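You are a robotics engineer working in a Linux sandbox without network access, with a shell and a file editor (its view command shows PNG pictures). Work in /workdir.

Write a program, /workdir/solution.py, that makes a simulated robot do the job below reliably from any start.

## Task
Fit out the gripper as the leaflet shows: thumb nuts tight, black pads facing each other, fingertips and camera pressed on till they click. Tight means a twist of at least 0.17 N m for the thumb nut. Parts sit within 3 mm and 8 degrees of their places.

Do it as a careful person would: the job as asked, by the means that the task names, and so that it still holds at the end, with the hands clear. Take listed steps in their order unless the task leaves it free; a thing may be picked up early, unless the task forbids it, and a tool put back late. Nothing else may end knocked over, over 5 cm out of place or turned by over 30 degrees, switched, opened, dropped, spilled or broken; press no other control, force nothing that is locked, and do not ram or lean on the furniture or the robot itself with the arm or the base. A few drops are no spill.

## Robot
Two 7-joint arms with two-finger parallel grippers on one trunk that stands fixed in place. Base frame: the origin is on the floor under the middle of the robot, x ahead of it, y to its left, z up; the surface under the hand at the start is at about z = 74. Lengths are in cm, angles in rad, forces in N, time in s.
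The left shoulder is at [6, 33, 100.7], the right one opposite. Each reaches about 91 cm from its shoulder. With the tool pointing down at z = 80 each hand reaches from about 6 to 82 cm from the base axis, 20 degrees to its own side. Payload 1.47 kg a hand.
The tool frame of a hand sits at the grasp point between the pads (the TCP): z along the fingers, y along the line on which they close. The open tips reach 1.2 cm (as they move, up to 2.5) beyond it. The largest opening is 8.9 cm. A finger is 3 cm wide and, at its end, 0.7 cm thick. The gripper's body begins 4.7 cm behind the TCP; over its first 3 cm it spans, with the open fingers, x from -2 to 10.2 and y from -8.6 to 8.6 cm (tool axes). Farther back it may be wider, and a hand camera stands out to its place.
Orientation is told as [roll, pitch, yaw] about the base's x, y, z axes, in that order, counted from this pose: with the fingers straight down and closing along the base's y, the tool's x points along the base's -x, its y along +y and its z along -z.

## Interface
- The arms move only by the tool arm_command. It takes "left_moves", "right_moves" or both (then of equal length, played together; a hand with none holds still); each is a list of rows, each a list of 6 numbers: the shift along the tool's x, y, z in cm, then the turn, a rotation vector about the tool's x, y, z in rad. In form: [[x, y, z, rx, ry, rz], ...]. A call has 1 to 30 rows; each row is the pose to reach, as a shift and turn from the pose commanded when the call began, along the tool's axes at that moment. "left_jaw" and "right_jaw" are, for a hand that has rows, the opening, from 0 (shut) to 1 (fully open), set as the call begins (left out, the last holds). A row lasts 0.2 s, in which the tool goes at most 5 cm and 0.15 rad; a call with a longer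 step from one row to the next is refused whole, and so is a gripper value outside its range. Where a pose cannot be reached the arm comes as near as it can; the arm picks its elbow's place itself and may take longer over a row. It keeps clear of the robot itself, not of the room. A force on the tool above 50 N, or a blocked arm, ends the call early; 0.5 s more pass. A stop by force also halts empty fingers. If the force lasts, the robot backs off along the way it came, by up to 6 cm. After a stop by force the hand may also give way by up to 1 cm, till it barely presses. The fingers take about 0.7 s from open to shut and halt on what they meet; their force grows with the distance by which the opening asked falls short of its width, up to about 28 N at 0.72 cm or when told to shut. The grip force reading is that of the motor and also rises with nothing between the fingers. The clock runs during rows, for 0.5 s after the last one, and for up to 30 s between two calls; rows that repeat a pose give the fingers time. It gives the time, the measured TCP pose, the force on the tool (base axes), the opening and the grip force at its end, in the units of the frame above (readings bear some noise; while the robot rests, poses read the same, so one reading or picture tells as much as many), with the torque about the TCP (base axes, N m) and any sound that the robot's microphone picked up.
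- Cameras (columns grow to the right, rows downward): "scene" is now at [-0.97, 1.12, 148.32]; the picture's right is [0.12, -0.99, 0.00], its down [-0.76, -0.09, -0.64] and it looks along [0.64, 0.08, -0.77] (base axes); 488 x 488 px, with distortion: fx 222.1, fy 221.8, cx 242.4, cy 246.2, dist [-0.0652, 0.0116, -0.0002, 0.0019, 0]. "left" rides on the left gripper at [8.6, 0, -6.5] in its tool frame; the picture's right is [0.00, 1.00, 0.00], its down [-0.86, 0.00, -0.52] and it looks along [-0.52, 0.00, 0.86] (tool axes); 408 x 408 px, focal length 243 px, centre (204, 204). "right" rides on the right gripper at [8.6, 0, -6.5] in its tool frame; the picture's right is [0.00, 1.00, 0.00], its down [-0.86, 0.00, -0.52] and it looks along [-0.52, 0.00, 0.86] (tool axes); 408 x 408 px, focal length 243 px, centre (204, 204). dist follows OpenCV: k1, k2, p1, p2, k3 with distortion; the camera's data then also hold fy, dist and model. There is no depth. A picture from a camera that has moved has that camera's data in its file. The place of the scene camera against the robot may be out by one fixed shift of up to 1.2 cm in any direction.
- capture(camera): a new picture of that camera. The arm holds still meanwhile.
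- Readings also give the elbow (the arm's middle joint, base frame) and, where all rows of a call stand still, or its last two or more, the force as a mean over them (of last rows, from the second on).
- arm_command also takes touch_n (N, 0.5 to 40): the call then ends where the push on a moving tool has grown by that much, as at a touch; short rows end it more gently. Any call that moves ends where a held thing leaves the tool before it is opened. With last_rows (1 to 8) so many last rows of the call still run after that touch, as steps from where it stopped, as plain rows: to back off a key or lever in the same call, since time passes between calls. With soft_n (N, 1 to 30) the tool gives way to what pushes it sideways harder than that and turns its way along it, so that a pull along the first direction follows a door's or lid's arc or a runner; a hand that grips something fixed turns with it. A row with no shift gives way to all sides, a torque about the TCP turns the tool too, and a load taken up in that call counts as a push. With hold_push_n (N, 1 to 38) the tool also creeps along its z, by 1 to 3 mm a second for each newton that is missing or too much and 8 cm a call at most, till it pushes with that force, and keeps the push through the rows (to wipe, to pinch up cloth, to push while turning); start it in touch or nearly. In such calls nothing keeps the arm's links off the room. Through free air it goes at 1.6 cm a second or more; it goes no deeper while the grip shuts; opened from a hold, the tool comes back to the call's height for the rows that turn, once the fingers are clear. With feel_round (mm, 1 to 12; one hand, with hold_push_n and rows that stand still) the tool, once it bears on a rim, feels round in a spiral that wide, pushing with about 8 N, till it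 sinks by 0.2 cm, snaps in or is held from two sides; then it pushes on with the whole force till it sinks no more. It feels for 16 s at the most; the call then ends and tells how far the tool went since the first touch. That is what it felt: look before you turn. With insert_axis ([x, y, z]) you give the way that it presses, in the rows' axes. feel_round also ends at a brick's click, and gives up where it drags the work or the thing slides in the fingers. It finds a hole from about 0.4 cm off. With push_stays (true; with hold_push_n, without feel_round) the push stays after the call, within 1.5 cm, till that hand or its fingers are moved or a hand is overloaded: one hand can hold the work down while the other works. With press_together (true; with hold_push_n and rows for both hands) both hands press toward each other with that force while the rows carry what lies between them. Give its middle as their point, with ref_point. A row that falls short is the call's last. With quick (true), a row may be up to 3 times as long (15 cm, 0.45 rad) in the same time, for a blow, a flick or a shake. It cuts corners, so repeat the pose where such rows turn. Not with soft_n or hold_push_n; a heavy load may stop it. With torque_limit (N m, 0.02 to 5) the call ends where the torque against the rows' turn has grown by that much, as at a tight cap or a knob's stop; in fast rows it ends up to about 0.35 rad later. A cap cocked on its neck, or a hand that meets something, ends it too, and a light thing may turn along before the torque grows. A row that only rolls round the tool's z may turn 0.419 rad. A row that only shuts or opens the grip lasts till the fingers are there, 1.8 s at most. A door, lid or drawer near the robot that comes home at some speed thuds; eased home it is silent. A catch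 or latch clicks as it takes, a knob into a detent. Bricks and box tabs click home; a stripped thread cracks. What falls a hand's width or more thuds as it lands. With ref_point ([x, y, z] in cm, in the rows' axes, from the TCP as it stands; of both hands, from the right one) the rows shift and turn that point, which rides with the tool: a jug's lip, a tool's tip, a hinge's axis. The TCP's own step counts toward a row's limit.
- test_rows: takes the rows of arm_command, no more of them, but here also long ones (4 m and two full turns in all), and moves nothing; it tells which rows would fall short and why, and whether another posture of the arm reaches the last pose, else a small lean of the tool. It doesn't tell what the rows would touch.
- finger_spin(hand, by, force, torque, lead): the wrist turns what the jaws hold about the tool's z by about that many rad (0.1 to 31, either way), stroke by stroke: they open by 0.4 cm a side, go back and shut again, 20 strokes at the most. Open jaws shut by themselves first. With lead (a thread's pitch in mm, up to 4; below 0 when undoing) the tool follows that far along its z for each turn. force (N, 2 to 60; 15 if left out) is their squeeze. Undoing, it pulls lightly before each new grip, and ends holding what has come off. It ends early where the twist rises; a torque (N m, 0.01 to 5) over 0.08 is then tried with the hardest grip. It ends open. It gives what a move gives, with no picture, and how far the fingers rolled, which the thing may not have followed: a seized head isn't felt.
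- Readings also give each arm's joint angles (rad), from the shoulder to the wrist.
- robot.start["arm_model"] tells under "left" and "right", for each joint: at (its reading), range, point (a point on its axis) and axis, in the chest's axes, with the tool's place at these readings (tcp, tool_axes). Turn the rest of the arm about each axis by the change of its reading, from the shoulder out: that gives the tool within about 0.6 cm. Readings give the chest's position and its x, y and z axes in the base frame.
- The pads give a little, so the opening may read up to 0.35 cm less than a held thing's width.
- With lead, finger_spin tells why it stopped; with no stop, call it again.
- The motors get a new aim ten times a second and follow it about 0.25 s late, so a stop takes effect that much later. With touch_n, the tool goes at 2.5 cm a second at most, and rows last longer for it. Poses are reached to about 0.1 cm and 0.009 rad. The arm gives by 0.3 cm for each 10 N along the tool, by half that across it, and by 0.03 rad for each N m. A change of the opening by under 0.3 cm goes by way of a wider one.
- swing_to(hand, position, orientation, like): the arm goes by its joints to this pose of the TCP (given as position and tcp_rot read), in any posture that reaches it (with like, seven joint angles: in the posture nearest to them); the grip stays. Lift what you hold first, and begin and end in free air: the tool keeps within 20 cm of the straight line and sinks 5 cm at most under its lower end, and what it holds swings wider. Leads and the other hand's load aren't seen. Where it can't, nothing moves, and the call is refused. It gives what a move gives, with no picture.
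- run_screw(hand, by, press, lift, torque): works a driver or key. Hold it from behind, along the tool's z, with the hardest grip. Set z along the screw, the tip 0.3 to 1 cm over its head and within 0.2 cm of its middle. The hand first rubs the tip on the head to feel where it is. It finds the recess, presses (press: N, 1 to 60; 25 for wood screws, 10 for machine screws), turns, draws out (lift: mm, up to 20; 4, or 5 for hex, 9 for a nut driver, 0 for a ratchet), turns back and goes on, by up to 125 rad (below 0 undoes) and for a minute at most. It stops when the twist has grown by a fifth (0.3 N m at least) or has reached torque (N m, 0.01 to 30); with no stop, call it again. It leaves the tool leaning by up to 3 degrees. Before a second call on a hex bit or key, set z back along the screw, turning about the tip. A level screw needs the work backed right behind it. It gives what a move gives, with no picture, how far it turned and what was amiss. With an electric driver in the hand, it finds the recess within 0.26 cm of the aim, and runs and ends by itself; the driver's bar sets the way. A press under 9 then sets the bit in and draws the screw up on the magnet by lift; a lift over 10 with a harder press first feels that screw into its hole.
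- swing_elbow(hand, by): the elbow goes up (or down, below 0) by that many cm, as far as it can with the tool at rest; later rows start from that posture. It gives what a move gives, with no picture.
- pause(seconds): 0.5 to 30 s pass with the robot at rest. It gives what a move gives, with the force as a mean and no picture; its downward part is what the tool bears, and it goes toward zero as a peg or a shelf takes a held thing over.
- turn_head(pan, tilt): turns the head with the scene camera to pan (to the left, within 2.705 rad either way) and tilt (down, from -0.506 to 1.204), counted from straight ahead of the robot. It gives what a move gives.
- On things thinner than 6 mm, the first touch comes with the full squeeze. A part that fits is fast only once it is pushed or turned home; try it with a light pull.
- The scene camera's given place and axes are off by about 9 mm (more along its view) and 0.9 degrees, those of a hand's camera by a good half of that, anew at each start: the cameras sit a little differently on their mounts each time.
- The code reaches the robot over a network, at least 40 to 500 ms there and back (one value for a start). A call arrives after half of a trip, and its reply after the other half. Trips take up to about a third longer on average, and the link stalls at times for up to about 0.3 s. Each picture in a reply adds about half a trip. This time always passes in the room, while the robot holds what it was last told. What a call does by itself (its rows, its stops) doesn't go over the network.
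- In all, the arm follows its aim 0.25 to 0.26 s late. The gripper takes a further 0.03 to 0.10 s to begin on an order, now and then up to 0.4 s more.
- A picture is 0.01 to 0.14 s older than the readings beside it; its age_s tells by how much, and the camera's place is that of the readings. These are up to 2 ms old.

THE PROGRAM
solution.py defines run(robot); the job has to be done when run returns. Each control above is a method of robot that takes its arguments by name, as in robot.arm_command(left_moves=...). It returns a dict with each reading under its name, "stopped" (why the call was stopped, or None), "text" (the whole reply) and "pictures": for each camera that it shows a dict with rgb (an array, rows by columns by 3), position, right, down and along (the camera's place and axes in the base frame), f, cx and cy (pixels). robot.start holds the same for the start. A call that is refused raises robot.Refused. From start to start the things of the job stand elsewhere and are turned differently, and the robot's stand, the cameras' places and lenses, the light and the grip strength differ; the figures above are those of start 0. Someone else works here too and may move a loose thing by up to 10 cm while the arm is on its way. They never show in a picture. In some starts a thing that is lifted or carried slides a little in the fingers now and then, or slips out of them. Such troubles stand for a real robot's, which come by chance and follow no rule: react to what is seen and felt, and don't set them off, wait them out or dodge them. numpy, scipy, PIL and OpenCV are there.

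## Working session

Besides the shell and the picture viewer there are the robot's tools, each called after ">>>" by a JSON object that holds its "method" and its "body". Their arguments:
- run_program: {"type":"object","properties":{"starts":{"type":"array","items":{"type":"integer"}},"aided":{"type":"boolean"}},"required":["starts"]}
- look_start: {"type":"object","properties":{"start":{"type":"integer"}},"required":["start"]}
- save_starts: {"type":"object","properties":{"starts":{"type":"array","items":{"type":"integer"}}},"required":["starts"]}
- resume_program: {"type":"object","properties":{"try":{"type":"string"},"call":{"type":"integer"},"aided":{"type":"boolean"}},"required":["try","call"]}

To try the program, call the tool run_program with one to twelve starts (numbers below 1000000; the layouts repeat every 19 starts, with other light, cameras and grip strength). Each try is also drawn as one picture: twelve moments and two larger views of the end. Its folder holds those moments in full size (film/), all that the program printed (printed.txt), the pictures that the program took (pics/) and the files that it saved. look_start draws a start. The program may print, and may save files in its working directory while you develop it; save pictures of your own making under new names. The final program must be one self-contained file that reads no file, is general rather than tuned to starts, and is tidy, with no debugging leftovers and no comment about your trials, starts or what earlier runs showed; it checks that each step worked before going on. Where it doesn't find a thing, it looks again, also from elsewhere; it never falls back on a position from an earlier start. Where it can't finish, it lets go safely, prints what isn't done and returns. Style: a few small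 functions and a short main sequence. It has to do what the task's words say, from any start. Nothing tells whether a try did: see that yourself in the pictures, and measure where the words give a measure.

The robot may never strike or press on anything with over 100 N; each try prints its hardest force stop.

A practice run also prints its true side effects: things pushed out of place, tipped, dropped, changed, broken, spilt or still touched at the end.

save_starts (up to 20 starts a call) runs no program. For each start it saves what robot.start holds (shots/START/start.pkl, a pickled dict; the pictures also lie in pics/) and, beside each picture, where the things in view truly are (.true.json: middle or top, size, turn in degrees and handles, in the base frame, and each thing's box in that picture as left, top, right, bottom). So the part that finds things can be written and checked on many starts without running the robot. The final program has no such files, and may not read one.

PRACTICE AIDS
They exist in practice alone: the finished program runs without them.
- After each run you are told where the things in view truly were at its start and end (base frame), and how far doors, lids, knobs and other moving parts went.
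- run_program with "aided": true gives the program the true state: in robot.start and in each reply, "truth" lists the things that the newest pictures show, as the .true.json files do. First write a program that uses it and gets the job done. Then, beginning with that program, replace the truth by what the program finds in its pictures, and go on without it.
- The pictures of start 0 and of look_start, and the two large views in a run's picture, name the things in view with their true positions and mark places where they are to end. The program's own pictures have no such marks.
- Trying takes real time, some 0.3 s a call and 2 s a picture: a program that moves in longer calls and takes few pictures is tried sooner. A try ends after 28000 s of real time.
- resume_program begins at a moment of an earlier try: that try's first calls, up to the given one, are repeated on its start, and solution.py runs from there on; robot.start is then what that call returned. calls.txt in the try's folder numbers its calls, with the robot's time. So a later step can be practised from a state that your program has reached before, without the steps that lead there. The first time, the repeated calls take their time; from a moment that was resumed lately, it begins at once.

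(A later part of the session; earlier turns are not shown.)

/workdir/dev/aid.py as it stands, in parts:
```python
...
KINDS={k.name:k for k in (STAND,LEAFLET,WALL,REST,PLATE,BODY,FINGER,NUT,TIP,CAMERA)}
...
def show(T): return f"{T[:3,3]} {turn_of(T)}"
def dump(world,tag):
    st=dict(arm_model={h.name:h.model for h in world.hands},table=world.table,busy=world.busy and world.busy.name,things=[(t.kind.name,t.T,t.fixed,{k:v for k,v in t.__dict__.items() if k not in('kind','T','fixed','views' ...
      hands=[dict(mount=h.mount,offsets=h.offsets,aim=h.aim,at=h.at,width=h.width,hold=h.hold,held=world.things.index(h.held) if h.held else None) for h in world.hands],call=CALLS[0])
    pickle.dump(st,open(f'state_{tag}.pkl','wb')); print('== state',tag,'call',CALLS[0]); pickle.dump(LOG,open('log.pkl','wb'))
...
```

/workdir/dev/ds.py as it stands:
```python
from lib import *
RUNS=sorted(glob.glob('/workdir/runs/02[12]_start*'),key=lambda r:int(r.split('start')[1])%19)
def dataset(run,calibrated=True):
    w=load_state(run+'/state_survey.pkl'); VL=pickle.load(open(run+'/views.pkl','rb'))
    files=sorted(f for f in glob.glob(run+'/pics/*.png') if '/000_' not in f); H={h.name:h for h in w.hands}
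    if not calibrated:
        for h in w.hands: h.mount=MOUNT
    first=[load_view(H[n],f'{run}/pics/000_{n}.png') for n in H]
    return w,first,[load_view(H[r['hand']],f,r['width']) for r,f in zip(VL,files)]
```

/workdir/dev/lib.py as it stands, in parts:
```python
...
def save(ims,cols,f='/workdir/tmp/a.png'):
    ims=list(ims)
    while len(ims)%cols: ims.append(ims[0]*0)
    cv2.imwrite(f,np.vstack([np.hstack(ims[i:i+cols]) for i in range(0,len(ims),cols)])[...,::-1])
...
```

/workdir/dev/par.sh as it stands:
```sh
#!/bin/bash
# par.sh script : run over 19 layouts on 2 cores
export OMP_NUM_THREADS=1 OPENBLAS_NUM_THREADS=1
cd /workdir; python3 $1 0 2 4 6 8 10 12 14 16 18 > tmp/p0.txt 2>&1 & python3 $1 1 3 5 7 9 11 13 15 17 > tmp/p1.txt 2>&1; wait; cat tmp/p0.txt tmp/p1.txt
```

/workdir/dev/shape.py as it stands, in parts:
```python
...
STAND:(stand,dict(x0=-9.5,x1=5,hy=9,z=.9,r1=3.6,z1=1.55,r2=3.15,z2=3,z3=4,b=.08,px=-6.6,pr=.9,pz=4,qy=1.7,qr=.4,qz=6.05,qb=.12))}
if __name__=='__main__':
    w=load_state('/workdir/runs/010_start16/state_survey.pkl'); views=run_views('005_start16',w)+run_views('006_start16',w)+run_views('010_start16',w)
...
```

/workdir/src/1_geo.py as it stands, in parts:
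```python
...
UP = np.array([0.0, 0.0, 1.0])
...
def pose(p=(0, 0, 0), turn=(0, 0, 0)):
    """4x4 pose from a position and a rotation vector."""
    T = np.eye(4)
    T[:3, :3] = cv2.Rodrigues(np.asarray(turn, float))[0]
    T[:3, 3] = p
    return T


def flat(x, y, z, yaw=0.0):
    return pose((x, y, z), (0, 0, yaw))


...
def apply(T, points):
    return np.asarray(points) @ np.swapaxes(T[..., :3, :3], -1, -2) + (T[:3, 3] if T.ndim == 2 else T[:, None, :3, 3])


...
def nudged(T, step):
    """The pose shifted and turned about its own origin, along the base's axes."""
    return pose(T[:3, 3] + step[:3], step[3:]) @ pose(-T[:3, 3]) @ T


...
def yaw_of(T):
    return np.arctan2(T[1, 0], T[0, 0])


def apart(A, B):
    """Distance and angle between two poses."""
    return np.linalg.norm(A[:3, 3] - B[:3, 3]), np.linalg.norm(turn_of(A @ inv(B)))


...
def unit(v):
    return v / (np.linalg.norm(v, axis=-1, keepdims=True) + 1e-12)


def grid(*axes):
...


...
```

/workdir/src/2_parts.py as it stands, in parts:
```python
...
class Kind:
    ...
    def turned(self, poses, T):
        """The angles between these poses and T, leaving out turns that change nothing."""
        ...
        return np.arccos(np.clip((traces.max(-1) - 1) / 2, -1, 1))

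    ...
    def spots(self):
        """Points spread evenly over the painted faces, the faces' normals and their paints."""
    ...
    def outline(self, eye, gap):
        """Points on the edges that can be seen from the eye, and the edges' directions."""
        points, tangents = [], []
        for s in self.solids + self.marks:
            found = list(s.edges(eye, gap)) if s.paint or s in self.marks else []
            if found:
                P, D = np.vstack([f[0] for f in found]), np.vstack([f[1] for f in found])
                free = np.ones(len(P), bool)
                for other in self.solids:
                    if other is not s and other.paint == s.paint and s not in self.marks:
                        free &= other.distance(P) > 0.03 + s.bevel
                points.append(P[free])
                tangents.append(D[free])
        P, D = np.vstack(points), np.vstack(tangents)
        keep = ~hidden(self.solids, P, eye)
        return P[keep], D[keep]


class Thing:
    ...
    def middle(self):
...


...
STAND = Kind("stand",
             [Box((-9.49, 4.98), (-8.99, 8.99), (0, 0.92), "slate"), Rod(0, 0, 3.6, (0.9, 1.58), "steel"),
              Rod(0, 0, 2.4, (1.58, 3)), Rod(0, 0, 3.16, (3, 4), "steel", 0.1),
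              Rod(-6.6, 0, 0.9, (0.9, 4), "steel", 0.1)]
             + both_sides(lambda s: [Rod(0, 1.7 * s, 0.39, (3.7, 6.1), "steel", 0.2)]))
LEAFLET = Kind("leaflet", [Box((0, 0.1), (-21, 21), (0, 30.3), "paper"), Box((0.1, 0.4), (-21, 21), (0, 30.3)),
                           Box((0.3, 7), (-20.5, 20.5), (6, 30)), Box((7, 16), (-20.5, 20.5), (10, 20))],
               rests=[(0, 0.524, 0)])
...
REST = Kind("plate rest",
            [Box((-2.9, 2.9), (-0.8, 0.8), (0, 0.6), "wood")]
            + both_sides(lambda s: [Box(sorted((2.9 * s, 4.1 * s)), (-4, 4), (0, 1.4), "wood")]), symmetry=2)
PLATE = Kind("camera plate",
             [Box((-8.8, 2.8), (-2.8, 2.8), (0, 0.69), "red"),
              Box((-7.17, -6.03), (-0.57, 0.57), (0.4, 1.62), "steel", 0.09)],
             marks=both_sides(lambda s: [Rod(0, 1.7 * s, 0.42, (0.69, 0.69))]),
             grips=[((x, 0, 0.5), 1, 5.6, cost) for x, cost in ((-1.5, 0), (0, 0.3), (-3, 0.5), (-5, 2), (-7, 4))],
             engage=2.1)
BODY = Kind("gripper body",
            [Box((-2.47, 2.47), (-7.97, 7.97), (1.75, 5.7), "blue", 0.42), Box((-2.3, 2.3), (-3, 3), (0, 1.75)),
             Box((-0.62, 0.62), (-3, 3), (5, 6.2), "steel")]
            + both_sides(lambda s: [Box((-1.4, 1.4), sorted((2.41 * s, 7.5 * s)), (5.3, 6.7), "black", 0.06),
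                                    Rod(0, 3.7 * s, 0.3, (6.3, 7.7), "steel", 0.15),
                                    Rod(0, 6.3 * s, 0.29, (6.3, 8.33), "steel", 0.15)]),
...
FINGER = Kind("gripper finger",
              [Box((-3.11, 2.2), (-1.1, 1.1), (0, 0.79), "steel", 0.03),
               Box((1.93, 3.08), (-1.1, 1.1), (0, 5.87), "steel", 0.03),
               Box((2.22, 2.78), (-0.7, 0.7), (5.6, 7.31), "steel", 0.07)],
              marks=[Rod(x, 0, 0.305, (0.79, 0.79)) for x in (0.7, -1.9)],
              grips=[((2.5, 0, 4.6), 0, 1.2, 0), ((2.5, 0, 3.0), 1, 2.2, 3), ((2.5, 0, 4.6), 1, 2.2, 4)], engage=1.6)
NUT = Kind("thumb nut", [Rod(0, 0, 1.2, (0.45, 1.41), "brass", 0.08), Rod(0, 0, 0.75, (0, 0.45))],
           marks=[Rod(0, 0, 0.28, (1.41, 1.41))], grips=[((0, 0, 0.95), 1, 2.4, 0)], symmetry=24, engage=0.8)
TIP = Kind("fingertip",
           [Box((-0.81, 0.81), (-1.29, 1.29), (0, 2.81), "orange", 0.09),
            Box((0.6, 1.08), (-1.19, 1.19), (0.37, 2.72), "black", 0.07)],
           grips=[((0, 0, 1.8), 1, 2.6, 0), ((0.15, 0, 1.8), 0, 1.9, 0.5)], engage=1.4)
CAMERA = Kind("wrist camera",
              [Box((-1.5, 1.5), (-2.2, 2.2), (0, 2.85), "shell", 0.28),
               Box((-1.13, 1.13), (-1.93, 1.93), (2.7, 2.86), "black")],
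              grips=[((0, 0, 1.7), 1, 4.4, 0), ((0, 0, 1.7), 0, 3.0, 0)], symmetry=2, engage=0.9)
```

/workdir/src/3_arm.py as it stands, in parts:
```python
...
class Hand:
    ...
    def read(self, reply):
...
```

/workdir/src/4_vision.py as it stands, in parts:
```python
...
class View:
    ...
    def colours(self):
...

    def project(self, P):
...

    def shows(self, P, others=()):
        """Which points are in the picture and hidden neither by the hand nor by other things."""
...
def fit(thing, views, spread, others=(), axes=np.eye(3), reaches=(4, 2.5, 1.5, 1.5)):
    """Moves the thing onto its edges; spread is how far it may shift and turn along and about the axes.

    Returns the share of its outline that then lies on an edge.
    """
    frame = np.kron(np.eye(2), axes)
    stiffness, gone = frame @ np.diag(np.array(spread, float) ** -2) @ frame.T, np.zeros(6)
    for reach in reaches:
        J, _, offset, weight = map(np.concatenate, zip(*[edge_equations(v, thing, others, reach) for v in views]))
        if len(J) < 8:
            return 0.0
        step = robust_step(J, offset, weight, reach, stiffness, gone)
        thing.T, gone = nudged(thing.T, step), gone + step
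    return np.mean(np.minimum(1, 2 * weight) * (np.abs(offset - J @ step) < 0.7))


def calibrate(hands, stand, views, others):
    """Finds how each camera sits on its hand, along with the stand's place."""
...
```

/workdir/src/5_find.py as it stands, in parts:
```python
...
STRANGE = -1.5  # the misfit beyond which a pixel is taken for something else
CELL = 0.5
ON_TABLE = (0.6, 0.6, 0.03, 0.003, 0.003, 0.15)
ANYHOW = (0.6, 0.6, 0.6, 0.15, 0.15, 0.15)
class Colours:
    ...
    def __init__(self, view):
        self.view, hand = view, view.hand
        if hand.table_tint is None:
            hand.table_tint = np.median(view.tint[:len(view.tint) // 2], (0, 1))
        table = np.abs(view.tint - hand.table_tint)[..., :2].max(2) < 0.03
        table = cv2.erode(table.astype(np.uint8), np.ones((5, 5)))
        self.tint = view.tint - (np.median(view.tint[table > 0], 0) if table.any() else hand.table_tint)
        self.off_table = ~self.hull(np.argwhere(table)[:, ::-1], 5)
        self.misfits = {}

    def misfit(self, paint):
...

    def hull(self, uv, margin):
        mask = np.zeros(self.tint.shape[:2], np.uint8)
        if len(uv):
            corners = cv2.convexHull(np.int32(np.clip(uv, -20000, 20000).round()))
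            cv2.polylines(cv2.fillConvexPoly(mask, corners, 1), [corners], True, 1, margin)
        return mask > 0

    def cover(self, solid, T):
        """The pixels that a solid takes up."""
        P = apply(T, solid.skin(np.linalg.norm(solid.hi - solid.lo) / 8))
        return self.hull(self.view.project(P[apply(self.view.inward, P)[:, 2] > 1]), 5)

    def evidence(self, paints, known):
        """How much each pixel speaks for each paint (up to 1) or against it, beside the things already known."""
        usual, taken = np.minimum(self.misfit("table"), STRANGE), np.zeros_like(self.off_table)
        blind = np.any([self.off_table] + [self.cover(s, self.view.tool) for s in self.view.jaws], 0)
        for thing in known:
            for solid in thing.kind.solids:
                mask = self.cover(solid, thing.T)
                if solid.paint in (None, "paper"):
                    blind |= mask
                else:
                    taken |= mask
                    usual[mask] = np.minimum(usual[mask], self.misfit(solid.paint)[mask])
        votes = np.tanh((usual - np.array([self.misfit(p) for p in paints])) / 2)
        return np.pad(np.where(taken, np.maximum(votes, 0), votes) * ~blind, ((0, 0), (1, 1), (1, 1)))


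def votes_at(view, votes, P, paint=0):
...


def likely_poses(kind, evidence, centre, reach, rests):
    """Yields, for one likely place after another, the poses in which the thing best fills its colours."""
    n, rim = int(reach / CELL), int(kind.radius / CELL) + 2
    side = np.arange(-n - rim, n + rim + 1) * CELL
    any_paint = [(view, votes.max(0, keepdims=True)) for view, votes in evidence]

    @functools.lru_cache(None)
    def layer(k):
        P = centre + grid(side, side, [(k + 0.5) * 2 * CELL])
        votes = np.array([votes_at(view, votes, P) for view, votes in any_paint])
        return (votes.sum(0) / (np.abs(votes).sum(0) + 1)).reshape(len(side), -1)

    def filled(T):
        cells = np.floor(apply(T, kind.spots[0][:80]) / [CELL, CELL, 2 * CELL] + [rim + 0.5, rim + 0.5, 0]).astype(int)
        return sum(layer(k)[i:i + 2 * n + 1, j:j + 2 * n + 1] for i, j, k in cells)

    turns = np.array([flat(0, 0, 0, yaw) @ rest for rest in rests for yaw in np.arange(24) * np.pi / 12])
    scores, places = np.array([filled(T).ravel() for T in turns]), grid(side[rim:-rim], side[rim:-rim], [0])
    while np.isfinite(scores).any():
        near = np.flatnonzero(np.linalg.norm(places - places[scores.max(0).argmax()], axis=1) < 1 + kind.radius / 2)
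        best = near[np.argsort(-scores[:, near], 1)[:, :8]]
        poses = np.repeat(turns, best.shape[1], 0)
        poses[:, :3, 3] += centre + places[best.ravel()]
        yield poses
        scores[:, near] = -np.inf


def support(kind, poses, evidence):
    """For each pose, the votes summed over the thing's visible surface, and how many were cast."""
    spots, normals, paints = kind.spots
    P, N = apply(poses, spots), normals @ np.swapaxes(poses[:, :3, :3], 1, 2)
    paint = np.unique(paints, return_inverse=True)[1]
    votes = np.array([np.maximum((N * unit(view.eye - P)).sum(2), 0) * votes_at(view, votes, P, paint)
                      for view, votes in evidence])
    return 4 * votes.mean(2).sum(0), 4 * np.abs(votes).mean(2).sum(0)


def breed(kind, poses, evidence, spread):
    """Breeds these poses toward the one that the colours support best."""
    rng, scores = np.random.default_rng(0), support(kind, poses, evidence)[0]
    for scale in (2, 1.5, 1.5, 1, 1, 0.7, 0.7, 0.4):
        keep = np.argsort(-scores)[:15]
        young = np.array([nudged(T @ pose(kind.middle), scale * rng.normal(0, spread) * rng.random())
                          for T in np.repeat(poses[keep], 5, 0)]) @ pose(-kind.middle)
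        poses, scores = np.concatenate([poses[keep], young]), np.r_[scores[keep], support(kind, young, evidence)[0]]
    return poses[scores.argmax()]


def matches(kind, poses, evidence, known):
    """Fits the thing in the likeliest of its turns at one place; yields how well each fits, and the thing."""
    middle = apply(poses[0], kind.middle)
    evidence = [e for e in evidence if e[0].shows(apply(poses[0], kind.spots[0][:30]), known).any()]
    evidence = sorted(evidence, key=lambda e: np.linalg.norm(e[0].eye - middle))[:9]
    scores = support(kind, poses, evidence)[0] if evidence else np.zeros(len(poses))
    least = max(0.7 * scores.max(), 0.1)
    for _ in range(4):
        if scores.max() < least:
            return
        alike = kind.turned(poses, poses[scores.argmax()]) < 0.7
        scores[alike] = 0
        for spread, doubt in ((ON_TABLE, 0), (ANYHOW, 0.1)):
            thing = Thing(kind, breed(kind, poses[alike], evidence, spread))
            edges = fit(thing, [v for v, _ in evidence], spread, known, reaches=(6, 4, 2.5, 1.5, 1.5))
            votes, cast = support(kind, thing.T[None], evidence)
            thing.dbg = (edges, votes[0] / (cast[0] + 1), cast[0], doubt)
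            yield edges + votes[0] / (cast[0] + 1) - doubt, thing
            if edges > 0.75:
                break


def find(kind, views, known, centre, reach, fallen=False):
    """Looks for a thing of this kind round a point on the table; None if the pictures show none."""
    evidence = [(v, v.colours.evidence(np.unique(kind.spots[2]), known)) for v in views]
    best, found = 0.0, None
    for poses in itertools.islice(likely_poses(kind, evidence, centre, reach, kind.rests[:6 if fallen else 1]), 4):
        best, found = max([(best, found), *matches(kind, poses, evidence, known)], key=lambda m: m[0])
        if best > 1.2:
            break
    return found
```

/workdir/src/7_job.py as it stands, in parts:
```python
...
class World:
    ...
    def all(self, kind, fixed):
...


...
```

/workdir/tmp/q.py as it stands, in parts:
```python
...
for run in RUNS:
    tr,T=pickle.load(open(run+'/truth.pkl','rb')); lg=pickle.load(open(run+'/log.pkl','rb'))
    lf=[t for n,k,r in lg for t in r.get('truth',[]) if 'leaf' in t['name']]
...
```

View /workdir/tmp/a.png

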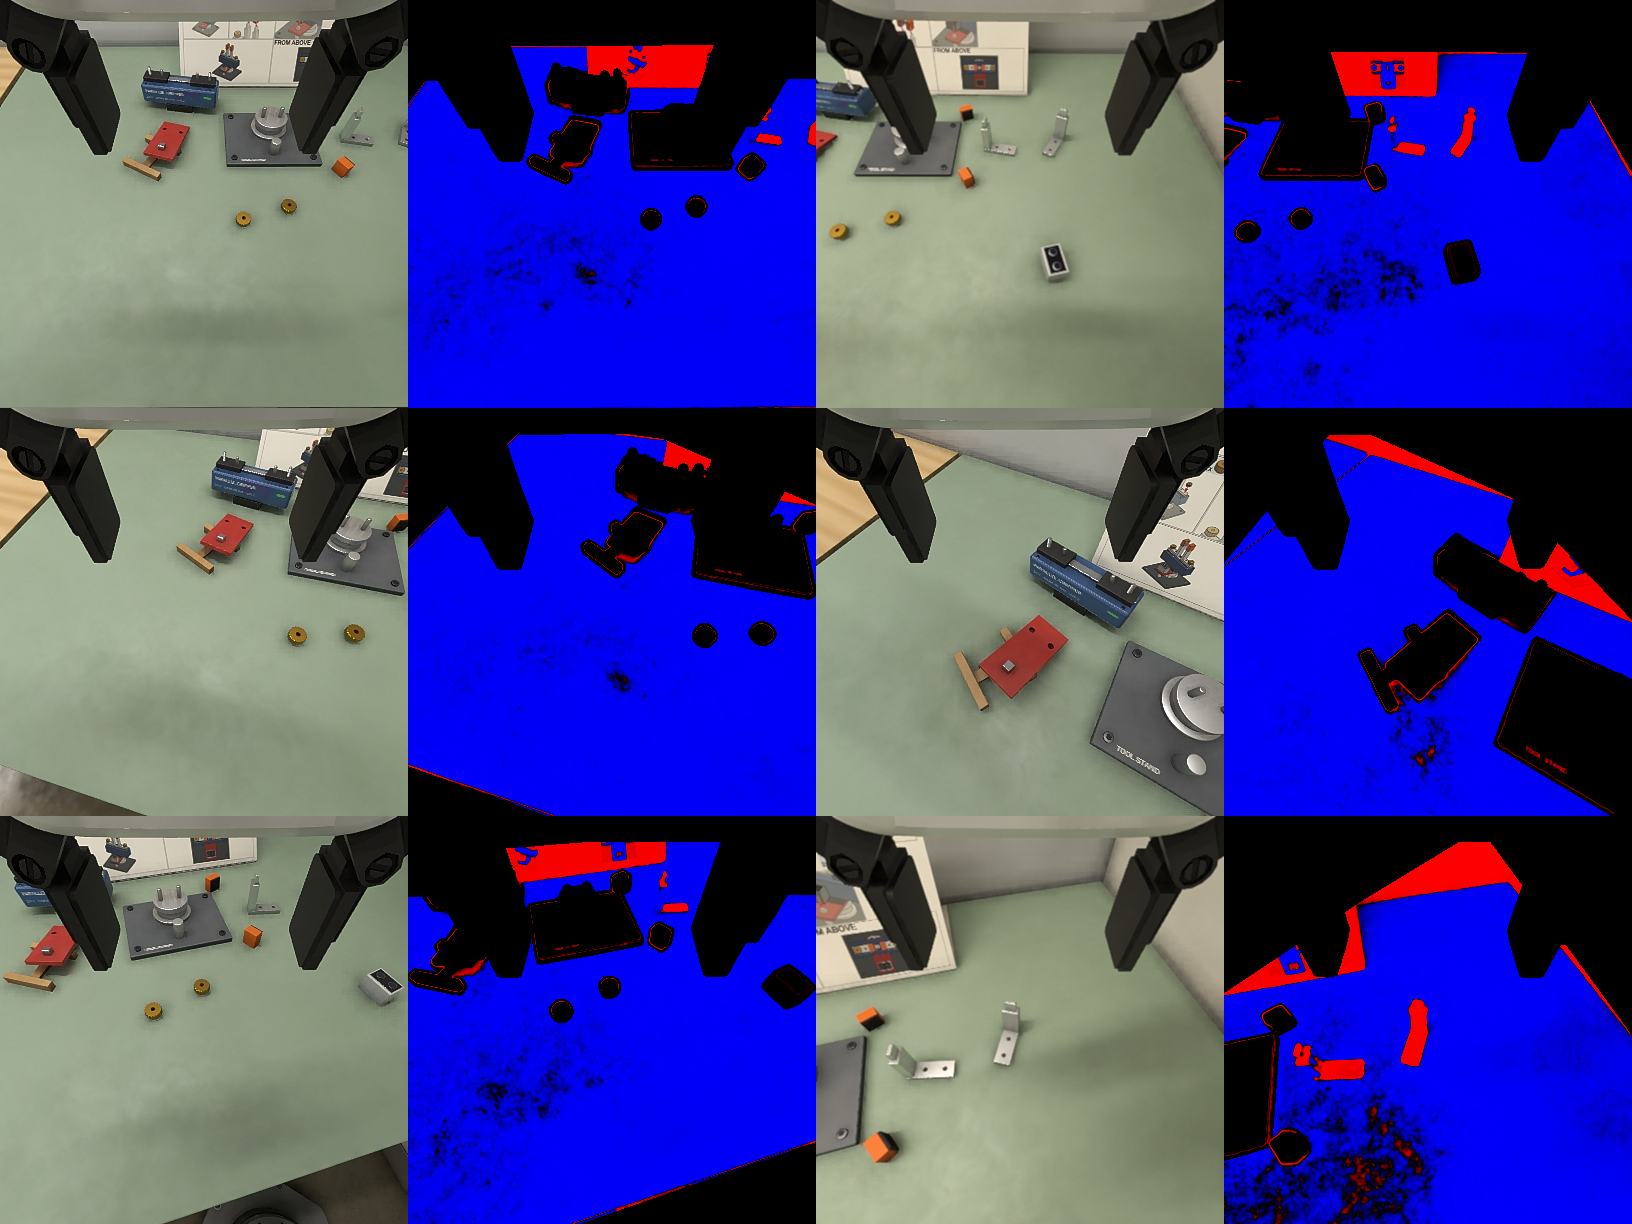

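```bash
cd /workdir; python3 - <<'EOF'
s=open('src/5_find.py').read()
s=s.replace('''        table = np.abs(view.tint - hand.table_tint)[..., :2].max(2) < 0.03
        table = cv2.erode(table.astype(np.uint8), np.ones((5, 5)))
        self.tint = view.tint - (np.median(view.tint[table > 0], 0) if table.any() else hand.table_tint)
        self.off_table = ~self.hull(np.argwhere(table)[:, ::-1], 5)
        self.misfits = {}
''','''        jaws = np.any([self.cover(s, view.tool, 15) for s in view.jaws], 0)
        table = (np.abs(view.tint - hand.table_tint)[..., :2].max(2) < 0.03) & ~jaws
        self.table = cv2.erode(table.astype(np.uint8), np.ones((7, 7))) > 0
        self.tint = view.tint - (np.median(view.tint[self.table], 0) if self.table.any() else hand.table_tint)
        self.blind = jaws | ~self.hull(np.argwhere(self.table)[:, ::-1], 3)
        self.misfits = {}
''')
s=s.replace("np.zeros(self.tint.shape[:2], np.uint8)","np.zeros(self.view.tint.shape[:2], np.uint8)")
s=s.replace("def cover(self, solid, T):","def cover(self, solid, T, margin=5):").replace("[:, 2] > 1]), 5)","[:, 2] > 1]), margin)")
s=s.replace('''        usual, taken = np.minimum(self.misfit("table"), STRANGE), np.zeros_like(self.off_table)
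        blind = np.any([self.off_table] + [self.cover(s, self.view.tool) for s in self.view.jaws], 0)
''','''        usual = np.minimum(self.misfit("table"), STRANGE)
        blind, taken = self.blind.copy(), np.zeros_like(self.blind)
''')
s=s.replace('''        return np.pad(np.where(taken''','''        votes[paints == "steel"] = np.maximum(votes[paints == "steel"], -0.5)  # steel may mirror the table
        return np.pad(np.where(taken''')
s=s.replace('''    any_paint = [(view, votes.max(0, keepdims=True)) for view, votes in evidence]
''','''    main = np.unique(kind.spots[2], return_counts=True)[1] > 0.12 * len(kind.spots[2])
    any_paint = [(view, votes[main].max(0, keepdims=True)) for view, votes in evidence]
''')
s=s.replace("(np.abs(votes).sum(0) + 1)","(np.abs(votes).sum(0) + 1.5)")
s=s.replace("], 4):","], 5):").replace("[:6 if fallen else 1]), 4):","[:6 if fallen else 1]), 5):")
s+='''

def table_outline(views, height):
    """The corners of the piece of the table that these pictures show."""
    side = np.arange(-120, 120.0)
    P = grid(side[120:], side, [height])
    votes = np.array([votes_at(v, np.pad(v.colours.table, 1)[None], P) for v in views])
    return cv2.convexHull(np.float32(P[votes.any(0), :2]))[:, 0]
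'''
open('src/5_find.py','w').write(s)
s=open('src/2_parts.py').read()
s=s.replace("        points, tangents = [], []\n","        points, tangents = [np.zeros((0, 3))], [np.zeros((0, 3))]\n")
open('src/2_parts.py','w').write(s)
EOF
cat > dev/t8.py <<'EOF'
from ds import *
def err(t,ref):
    c=[(np.linalg.norm(r.middle-t.middle),min(apart(t.T@S,r.T)[1] for S in t.kind.twins)) for r in ref if r.kind is t.kind]
    return min(c) if c else (-1,-1)
def rep(t,ref):
    kind=t.kind; e=err(t,ref); tol=1.2 if kind in(STAND,LEAFLET) else .3
    return f"{kind.name.split()[-1][:4]} {t.dbg[0]:.2f}/{t.dbg[1]:.2f}{'*'*(t.dbg[3]>0)}"+(f" !!{e[0]:.1f},{np.degrees(e[1]):.0f}" if e[0]>tol or e[1]>.07 and kind is not NUT else '')
if __name__=='__main__':
  for s in map(int,sys.argv[1:]):
    w,first,views=dataset(RUNS[s],False); ref=w.things; C=np.array([65,0,74.]); t0=time.time(); known=[]; out=[]
    for v in first: v.colours
    lf=[t for n,k,r in pickle.load(open(RUNS[s]+'/log.pkl','rb')) for t in r.get('truth',[]) if 'leaf' in t['name']][0]; ref[1].T=flat(*lf['centre'][:2],74,np.radians(lf['yaw']+90))@pose((-9.65,0,0),(0,.524,0))
    st=find(STAND,first,[],C,45); out+=[rep(st,ref)]; lf=find(LEAFLET,first,[st],C,55); out+=[rep(lf,ref) if lf else 'LF NONE','w%.0f/%.0f'%(table_outline(first,74)[:,1].min()-ref[0].T[1,3],table_outline(views,74)[:,1].min()-ref[0].T[1,3]),'|']
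    views=first+views
    st=find(STAND,views,[],st.middle*[1,1,0]+[0,0,74],8); out+=[rep(st,ref)]; q=calibrate(w.hands,st,views,[]); out+=[f'cal {q:.2f} {err(st,ref)[0]:.2f}']; known=[st]; C[2]=st.T[2,3]
    for kind in (LEAFLET,BODY,PLATE,REST,CAMERA,TIP,TIP,NUT,NUT,FINGER,FINGER):
        t=find(kind,views,known,C,50)
        if t is None: out.append(kind.name+' NONE'); continue
        known.append(t); 
        if '!!' in rep(t,ref) or t.dbg[0]+t.dbg[1]<1.25: out.append(rep(t,ref))
    print(s,round(time.time()-t0),' '.join(out),flush=True)
    pickle.dump([(t.kind.name,t.T) for t in known],open(f'/workdir/tmp/found{s}.pkl','wb'))
EOF
dev/par.sh dev/t8.py
```

```text
0 35 stan 0.58/0.65* leaf 0.78/0.40 !!1.4,0 w-60/-61 | stan 0.32/0.88 cal 0.87 0.03 plat 0.93/0.82* !!0.3,8 fing 0.60/0.45* !!56.3,28 fing 0.88/0.34
2 37 stan 0.44/0.51 leaf 0.86/0.40 !!1.2,0 w-54/-56 | stan 0.19/0.80 !!0.6,179 cal 0.65 0.04 fing 0.72/0.47
4 38 stan 0.38/0.58 !!1.4,6 leaf 0.85/0.37 !!1.8,0 w-58/-61 | stan 0.25/0.84 cal 0.82 0.01 leaf 0.42/0.64 !!1.9,2 fing 0.82/0.42 fing 0.42/0.69* !!17.0,93
6 18 stan 0.58/0.66 leaf 0.88/0.42* !!1.4,7 w-61/-61 | stan 0.42/0.91 cal 0.84 0.01 plat 0.74/0.82* !!0.3,4 fing 0.69/0.29
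8 25 stan 0.69/0.62 leaf 0.75/0.39 w-48/-58 | stan 0.47/0.91 cal 0.84 0.01 fing 0.71/0.53 fing 0.82/0.62* !!0.1,4 fing 0.74/0.29 fing 0.22/0.25 !!35.5,32
10 22 stan 0.62/0.60 leaf 0.81/0.41 w-59/-59 | stan 0.35/0.91 cal 0.81 0.01 fing 0.76/0.42
12 19 stan 0.41/0.61 !!1.3,0 leaf 0.77/0.49* !!6.7,7 w-59/-60 | stan 0.37/0.89 cal 0.87 0.01
14 32 stan 0.63/0.57* !!1.4,3 leaf 0.65/0.34 w-58/-58 | stan 0.26/0.87 cal 0.86 0.01 plat 0.66/0.70* !!0.1,179 fing 0.76/0.41
16 21 stan 0.66/0.69* !!1.4,4 leaf 0.99/0.46 w-60/-59 | stan 0.35/0.88 cal 0.86 0.01 fing 0.84/0.25
18 34 stan 0.63/0.59 !!1.6,0 leaf 0.76/0.37 !!2.5,0 w-60/-63 | stan 0.23/0.81 cal 0.90 0.00 fing 0.35/0.60 !!20.5,73
1 17 stan 0.87/0.66 leaf 0.82/0.38 w-60/-61 | stan 0.33/0.88 cal 0.84 0.02
3 35 stan 0.71/0.66* !!1.3,1 leaf 0.80/0.36 w-55/-59 | stan 0.20/0.85 cal 0.81 0.01 leaf 0.87/0.59* !!1.3,5 fing 0.60/0.47 fing 0.64/0.08* !!51.7,84
5 25 stan 0.67/0.63 leaf 0.96/0.38 !!1.4,1 w-61/-61 | stan 0.29/0.87 cal 0.85 0.04
7 25 stan 0.65/0.64 leaf 0.82/0.40 !!1.6,1 w-60/-61 | stan 0.22/0.85 cal 0.82 0.02
9 20 stan 0.58/0.63 leaf 0.82/0.36* !!2.1,20 w-46/-55 | stan 0.32/0.88 cal 0.84 0.02 plat 0.56/0.75* !!0.0,180 fing 0.38/0.37 !!35.9,48
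11 28 stan 0.22/0.59 !!0.3,124 leaf 0.83/0.39* !!2.1,27 w-59/-60 | stan 0.40/0.84 cal 0.79 0.01 fing 0.56/0.39* !!0.4,7
13 31 stan 0.45/0.64 !!1.4,0 leaf 0.79/0.45 !!2.5,1 w-58/-63 | stan 0.26/0.88 cal 0.83 0.01 fing 0.62/0.49
15 20 stan 0.60/0.63 leaf 0.70/0.43 w-59/-59 | stan 0.38/0.87 cal 0.84 0.02 plat 0.83/0.71* !!0.3,6 fing 0.77/0.42
17 25 stan 0.57/0.61 leaf 0.34/0.35* !!7.8,25 w-59/-59 | stan 0.34/0.87 cal 0.81 0.01 fing 0.37/0.48 !!1.1,0
```

```bash
cd /workdir; cat > dev/ev2.py <<'EOF'
from ds import *
ims=[]
for s in map(int,sys.argv[1:]):
    w,first,views=dataset(RUNS[s]); V=first+views
    for v in first: v.colours
    found=[Thing(KINDS[n],T) for n,T in pickle.load(open(f'/workdir/tmp/found{s}.pkl','rb'))]; known=[t for t in found if t.kind is not FINGER]
    f=max([t for t in w.things if t.kind is FINGER],key=lambda t:min(np.linalg.norm(t.middle-o.middle) for o in found if o.kind is FINGER)); print(s,f.middle)
    vs=sorted([v for v in V if v.shows(f.middle[None]).all()],key=lambda v:np.linalg.norm(v.eye-f.middle))[:5]; row=[]
    for v in vs:
        e=v.colours.evidence(np.array(['steel']),known).max(0)[1:-1,1:-1]; c=tuple(map(float,v.project(f.middle)))
        for im in ((v.rgb*255).astype(np.uint8),np.dstack([np.maximum(e,0),0*e,np.maximum(-e,0)]).__mul__(255).astype(np.uint8)): row.append(cv2.resize(cv2.getRectSubPix(im,(80,80),c),None,fx=2,fy=2)[::-1,::-1])
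    ims+=row+[np.zeros((160,160,3),np.uint8)]*(10-len(row))
save(ims,10)
EOF
python3 dev/ev2.py 0 4 8 18 3 9 17
```

```text
0 [ 82.814 -19.423  77.674]
4 [ 73.171 -21.936  77.665]
8 [ 68.357 -34.374  77.668]
18 [ 93.627 -22.783  77.659]
3 [ 51.428 -28.094  77.659]
9 [ 59.971 -27.308  77.64 ]
17 [49.813 -5.023 77.669]
```

View /workdir/tmp/a.png

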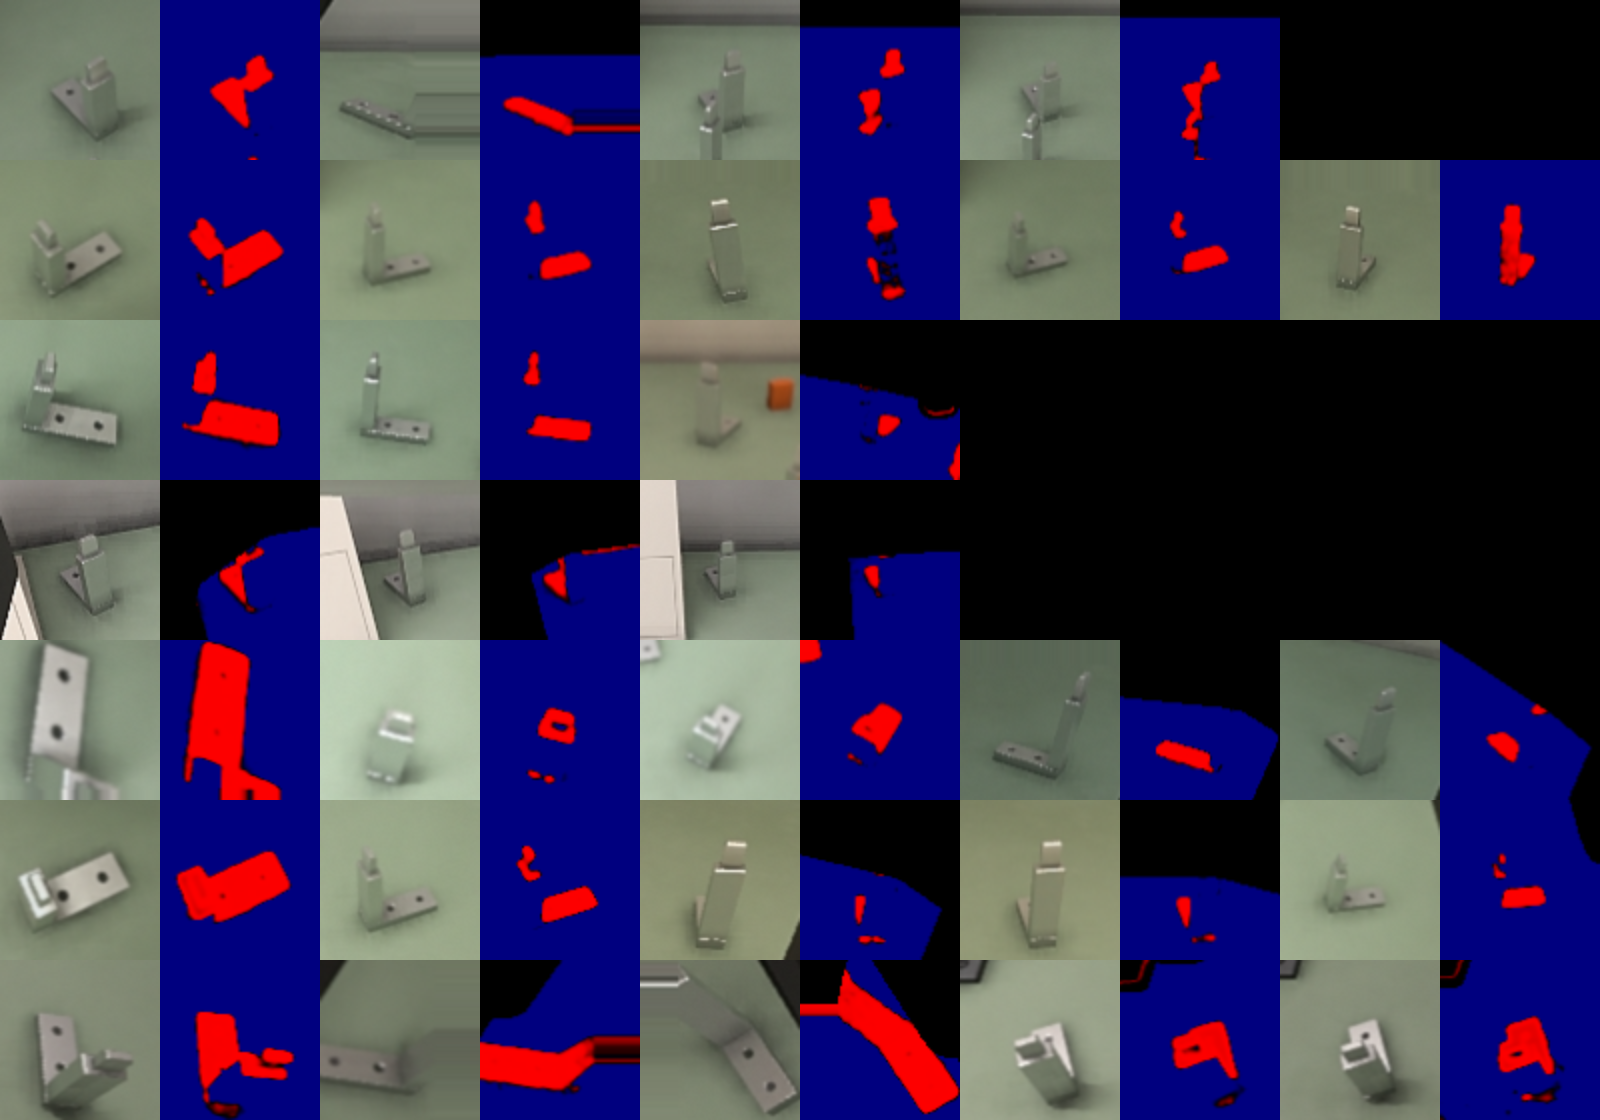

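```bash
cd /workdir; python3 - <<'EOF'
s=open('src/5_find.py').read()
s=s.replace('''        votes[paints == "steel"] = np.maximum(votes[paints == "steel"], -0.5)  # steel may mirror the table
''','')
s=s.replace('''def likely_poses(''','''def telling(kind, poses):
    """The spots' normals, and which spots show their paint: the sides of steel only mirror the table."""
    N = kind.spots[1] @ np.swapaxes(poses[..., :3, :3], -1, -2)
    return N, N[..., 2] > np.where(kind.spots[2] == "steel", 0.6, -0.6)


def likely_poses(''')
s=s.replace('''        cells = np.floor(apply(T, kind.spots[0][:80]) / [CELL, CELL, 2 * CELL] + [rim + 0.5, rim + 0.5, 0]).astype(int)
        return sum(layer(k)[i:i + 2 * n + 1, j:j + 2 * n + 1] for i, j, k in cells)
''','''        P = apply(T, kind.spots[0][telling(kind, T)[1]][:70])
        cells = np.floor(P / [CELL, CELL, 2 * CELL] + [rim + 0.5, rim + 0.5, 0]).astype(int)
        return sum(layer(k)[i:i + 2 * n + 1, j:j + 2 * n + 1] for i, j, k in cells) / len(P)
''')
a=s.index('def support('); b=s.index('def breed(')
s=s[:a]+'''def support(kind, poses, evidence):
    """For each pose, the votes on the thing's faces summed over the views, and how many were cast."""
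    P, paint = apply(poses, kind.spots[0]), np.unique(kind.spots[2], return_inverse=True)[1]
    N, counts = telling(kind, poses)
    facing = np.array([np.maximum((N * unit(view.eye - P)).sum(2), 0) for view, _ in evidence]) * counts
    votes = facing * [votes_at(view, votes, P, paint) for view, votes in evidence] / facing.sum(2).mean()
    return votes.sum((0, 2)), np.abs(votes).sum((0, 2))


'''+s[b:]
a=s.index('def breed('); b=s.index('def table_outline(')
s=s[:a]+'''def breed(kind, poses, evidence, spread):
    """Breeds these poses toward the one that the colours support best."""
    rng = np.random.default_rng(0)
    for scale in (2, 1.5, 1.5, 1, 1, 0.7, 0.7, 0.4):
        poses = poses[np.argsort(-support(kind, poses, evidence)[0])[:15]]
        young = [nudged(T @ pose(kind.middle), scale * rng.normal(0, spread) * rng.random())
                 for T in np.repeat(poses, 5, 0)]
        poses = np.concatenate([poses, young @ pose(-kind.middle)])
    return poses[support(kind, poses, evidence)[0].argmax()]


def end_for_end(thing):
    """The thing's pose after half a turn about the middle of its first solid."""
    middle = (thing.kind.solids[0].lo + thing.kind.solids[0].hi) / 2
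    return thing.T @ pose(middle, UP * np.pi) @ pose(-middle)


def judged(kind, T, evidence, known, spread):
    """Fits the thing from this pose on; gives its merit, by edges and by colours, and the thing."""
    thing = Thing(kind, T)
    edges = fit(thing, [view for view, _ in evidence], spread, known, reaches=(6, 4, 2.5, 1.5, 1.5))
    votes, cast = support(kind, thing.T[None], evidence)
    thing.dbg = (edges, votes[0] / (cast[0] + 0.5), cast[0], spread is ANYHOW)
    return edges + 0.7 * votes[0] / (cast[0] + 0.5) - 0.08 * (spread is ANYHOW), thing


def matches(kind, poses, evidence, known):
    """Yields the thing as fitted in the likeliest of its turns at one place, with its merit."""
    middle = apply(poses[0], kind.middle)
    evidence = [e for e in evidence if e[0].shows(apply(poses[0], kind.spots[0][:30]), known).any()]
    evidence = sorted(evidence, key=lambda e: np.linalg.norm(e[0].eye - middle))[:9]
    scores = support(kind, poses, evidence)[0] if evidence else np.zeros(len(poses))
    least = max(0.6 * scores.max(), 0.1)
    for _ in range(4):
        if scores.max() < least:
            return
        alike = kind.turned(poses, poses[scores.argmax()]) < 0.7
        scores[alike] = 0
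        for spread in (ON_TABLE, ANYHOW):
            merit, thing = judged(kind, breed(kind, poses[alike], evidence, spread), evidence, known, spread)
            yield merit, thing
            if len(kind.twins) == 1:
                yield judged(kind, end_for_end(thing), evidence, known, spread)
            if merit > 1.35:
                break


def find(kind, views, known, centre, reach, fallen=False):
    """Looks for a thing of this kind round a point on the table; None if the pictures show none."""
    evidence = [(v, v.colours.evidence(np.unique(kind.spots[2]), known)) for v in views]
    best, found = 0.0, None
    for poses in itertools.islice(likely_poses(kind, evidence, centre, reach, kind.rests[:6 if fallen else 1]), 5):
        best, found = max([(best, found), *matches(kind, poses, evidence, known)], key=lambda m: m[0])
        if best > 1.1:
            break
    return found


'''+s[b:]
open('src/5_find.py','w').write(s)
s=open('dev/t8.py').read()
s=s.replace("t.dbg[0]+t.dbg[1]<1.25","t.dbg[0]+.7*t.dbg[1]<1.15").replace("tol=1.2 if","tol=2.5 if")
open('dev/t8.py','w').write(s)
EOF
dev/par.sh dev/t8.py
```

```text
/workdir/src/5_find.py:111: RuntimeWarning: invalid value encountered in divide
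  votes = facing * [votes_at(view, votes, P, paint) for view, votes in evidence] / facing.sum(2).mean()
0 32 stan 0.63/0.70 leaf 0.77/0.29 w-60/-61 | stan 0.33/0.91 cal 0.87 0.03 plat 0.94/0.87* !!0.3,8
2 39 stan 0.67/0.57 leaf 0.33/0.24 !!8.8,43 w-54/-56 | stan 0.32/0.78 cal 0.84 0.01 nut 0.77/0.50
4 80 stan 0.47/0.65 leaf 0.79/0.27 w-58/-61 | stan 0.31/0.87 cal 0.82 0.01 leaf 0.38/0.47 !!26.7,2 came 0.37/0.88 !!33.4,47 fing 0.43/0.16* !!9.5,120 fing 0.31/0.91 !!16.6,82 fing 0.40/0.89* !!17.7,161
6 39 stan 0.58/0.74 leaf 1.00/0.80* !!21.3,154 w-61/-61 | stan 0.42/0.93 cal 0.84 0.01 plat 0.74/0.89* !!0.3,4 fing 0.70/0.41* !!0.2,7
8 20 stan 0.69/0.72 leaf 0.75/0.27 w-48/-58 | stan 0.47/0.94 cal 0.84 0.01 fing 0.74/0.56
10 32 stan 0.65/0.68 leaf 0.65/0.67* !!22.3,145 w-59/-59 | stan 0.34/0.93 cal 0.80 0.01 fing 0.64/0.68
12 34 stan 0.68/0.68 leaf 0.70/0.80* !!16.9,149 w-59/-60 | stan 0.39/0.92 cal 0.88 0.01
14 51 stan 0.83/0.69* leaf 0.63/0.64* !!15.1,120 w-58/-58 | stan 0.28/0.86 cal 0.86 0.00 leaf 0.92/0.94* !!4.2,141 plat 0.84/0.83* !!0.1,8 came 0.46/0.87 !!56.1,58 fing 0.42/0.90* !!28.1,28
16 30 stan 0.72/0.76* leaf 1.00/0.80* !!10.2,153 w-60/-59 | stan 0.36/0.90 cal 0.86 0.01
18 43 stan 0.62/0.67 leaf 0.75/0.27 !!2.5,0 w-60/-63 | stan 0.25/0.81 cal 0.89 0.04 fing 0.36/0.79 !!22.8,69
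/workdir/src/5_find.py:111: RuntimeWarning: invalid value encountered in divide
  votes = facing * [votes_at(view, votes, P, paint) for view, votes in evidence] / facing.sum(2).mean()
1 33 stan 0.87/0.74 leaf 0.84/0.27 w-60/-61 | stan 0.36/0.90 cal 0.84 0.02 fing 0.75/0.55
3 39 stan 0.71/0.74* leaf 0.91/0.25* w-55/-59 | stan 0.28/0.83 cal 0.82 0.01 leaf 0.54/0.50 fing 0.67/0.51* !!0.0,4 fing 0.70/0.60
5 33 stan 0.67/0.73 leaf 0.97/0.29 w-61/-61 | stan 0.32/0.89 cal 0.86 0.00 leaf 0.79/0.47* !!1.2,5
7 33 stan 0.65/0.71 leaf 0.88/0.55* !!21.0,129 w-60/-61 | stan 0.22/0.87 cal 0.82 0.01 fing 0.70/0.61
9 49 stan 0.56/0.71 leaf 0.71/0.80* !!22.9,135 w-46/-55 | stan 0.34/0.91 cal 0.84 0.02 leaf 0.82/0.43 fing 0.61/0.69 fing 0.26/0.66 !!34.6,122
11 36 stan 0.72/0.64 leaf 0.91/0.29* !!1.6,5 w-59/-60 | stan 0.40/0.85 cal 0.79 0.00
13 39 stan 0.45/0.73 leaf 0.72/0.80* !!16.5,155 w-58/-63 | stan 0.23/0.90 cal 0.80 0.02 fing 0.69/0.52
15 35 stan 0.62/0.70 leaf 0.80/0.38* !!10.8,132 w-59/-59 | stan 0.38/0.88 cal 0.83 0.06 plat 0.86/0.77* !!0.3,6
17 35 stan 0.57/0.70 leaf 0.59/0.23* !!3.0,28 w-59/-59 | stan 0.34/0.89 cal 0.81 0.01 fing 0.62/0.75
```

```bash
cd /workdir; python3 - <<'EOF'
s=open('src/5_find.py').read()
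s=s.replace(" / facing.sum(2).mean()"," / (0.4 * counts.sum(1).mean())")
s=s.replace("def likely_poses(kind, evidence, centre, reach, rests):","def likely_poses(kind, evidence, centre, reach, turns):")
s=s.replace('''    turns = np.array([flat(0, 0, 0, yaw) @ rest for rest in rests for yaw in np.arange(24) * np.pi / 12])
''','')
s=s.replace("kind.rests[:6 if fallen else 1]), 5):","turns), 6):")
s=s.replace('''    best, found = 0.0, None
''','''    yaws = np.radians(np.arange(-45, 46, 9) if kind is LEAFLET else np.arange(0, 360, 15))
    turns = np.array([flat(0, 0, 0, yaw) @ rest for rest in kind.rests[:6 if fallen else 1] for yaw in yaws])
    best, found = 0.0, None
''')
s=s.replace("for spread in (ON_TABLE, ANYHOW):","for spread in (ON_TABLE, ANYHOW) if kind.grips else (ON_TABLE,):")
s=s.replace("if len(kind.twins) == 1:","if kind in (STAND, PLATE, TIP):")
s=s.replace("0.08 * (spread is ANYHOW)","0.12 * (spread is ANYHOW)")
open('src/5_find.py','w').write(s)
s=open('src/4_vision.py').read()
s=s.replace("    return np.mean(np.minimum(1, 2 * weight) * (np.abs(offset - J @ step) < 0.7))","    return np.sum(np.minimum(1, 2 * weight) * (np.abs(offset - J @ step) < 0.7)) / (len(J) + 5)")
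open('src/4_vision.py','w').write(s)
EOF
cat > dev/t9.py <<'EOF'
from ds import *
s=int(sys.argv[1]); kind=KINDS[sys.argv[2]]
w,first,views=dataset(RUNS[s]); V=first+views
for v in first: v.colours
known=[Thing(KINDS[n],T) for n,T in pickle.load(open(f'/workdir/tmp/found{s}.pkl','rb')) if KINDS[n] is not kind]
print([t.middle for t in w.things if t.kind is kind])
evidence = [(v, v.colours.evidence(np.unique(kind.spots[2]), known)) for v in V]
turns=np.array([flat(0,0,0,y)@kind.rests[0] for y in np.radians(np.arange(0,360,15))])
for poses in itertools.islice(likely_poses(kind,evidence,np.array([65,0,74.]),50,turns),7):
    print(np.median(apply(poses,kind.middle[None]),0)[0],[(np.round(t.dbg,2).tolist(),t.middle.round(1).tolist(),int(np.degrees(yaw_of(t.T)))) for m,t in sorted(matches(kind,poses,evidence,known),key=lambda m:-m[0])[:2]])
EOF
python3 dev/t9.py 9 "gripper finger" & python3 dev/t9.py 18 "gripper finger" > tmp/p1.txt; wait; cat tmp/p1.txt
```

```text
[array([ 59.971, -27.308,  77.64 ]), array([ 69.06 , -10.758,  77.612])]
[ 69.    -10.     77.655] [([0.76, 0.92, 14.37, 0.0], [69.1, -10.8, 77.6], 146), ([0.36, 0.76, 13.9, 0.0], [70.0, -11.4, 77.6], -33)]
[73.    24.    77.655] [([0.26, 0.71, 1.93, 0.0], [72.5, 23.6, 77.7], -93), ([0.25, 0.71, 1.97, 0.0], [72.6, 23.6, 77.7], -91)]
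[67.    -7.    77.655] [([0.76, 0.91, 14.31, 0.0], [69.1, -10.8, 77.6], 146), ([0.23, 0.76, 13.24, 0.0], [68.5, -10.0, 77.8], 137)]
[58.5    6.    77.655] [([0.17, 0.67, 1.16, 0.0], [59.1, 4.6, 77.7], -69), ([0.15, 0.74, 2.12, 1.0], [59.1, 3.9, 77.7], -57)]
[75.    12.5   77.655] [([0.36, 0.63, 0.94, 0.0], [73.8, 13.5, 77.6], 97), ([0.21, 0.65, 1.08, 0.0], [74.7, 11.6, 77.6], -173)]
[ 72.    -12.5    77.655] [([0.35, 0.75, 13.96, 0.0], [70.0, -11.4, 77.6], -33), ([0.39, 0.78, 13.74, 1.0], [69.9, -11.6, 77.6], -34)]
[60.5   19.    77.655] [([0.23, 0.58, 2.34, 1.0], [60.6, 18.4, 77.0], 139), ([0.24, 0.5, 2.63, 1.0], [60.8, 17.9, 77.3], 145)]
[array([ 93.627, -22.783,  77.659]), array([ 60.065, -23.139,  77.691])]
[ 60.    -23.     77.655] [([0.89, 0.95, 11.47, 0.0], [60.1, -23.1, 77.7], -52), ([0.36, 0.77, 11.59, 0.0], [59.8, -22.8, 77.7], 127)]
[59.5   32.5   77.655] [([0.38, 0.76, 1.61, 1.0], [60.2, 31.0, 78.0], -5), ([0.22, 0.76, 1.83, 0.0], [59.5, 32.6, 77.5], 153)]
[ 95.75  -22.     77.655] [([0.41, 0.58, 2.41, 0.0], [94.7, -21.8, 77.6], 179), ([0.4, 0.55, 2.53, 0.0], [94.0, -21.8, 77.6], 179)]
[70.5   32.    77.655] [([0.34, 0.55, 0.7, 0.0], [69.7, 31.5, 77.7], 3), ([0.42, 0.56, 0.65, 1.0], [70.3, 32.2, 77.5], -163)]
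[58.     6.5   77.655] [([0.12, 0.68, 1.46, 0.0], [58.7, 6.4, 77.6], -62), ([0.2, 0.66, 1.07, 1.0], [59.3, 6.2, 77.4], -82)]
[58.     2.    77.655] [([0.16, 0.59, 0.87, 0.0], [58.6, 4.6, 77.7], -51), ([0.16, 0.65, 0.91, 1.0], [58.9, 4.6, 77.3], -49)]
[59.    -1.5   77.655] [([0.17, 0.11, 0.06, 0.0], [59.3, -1.5, 77.7], 68), ([0.17, 0.12, 0.07, 1.0], [59.2, -1.0, 77.1], 76)]
```

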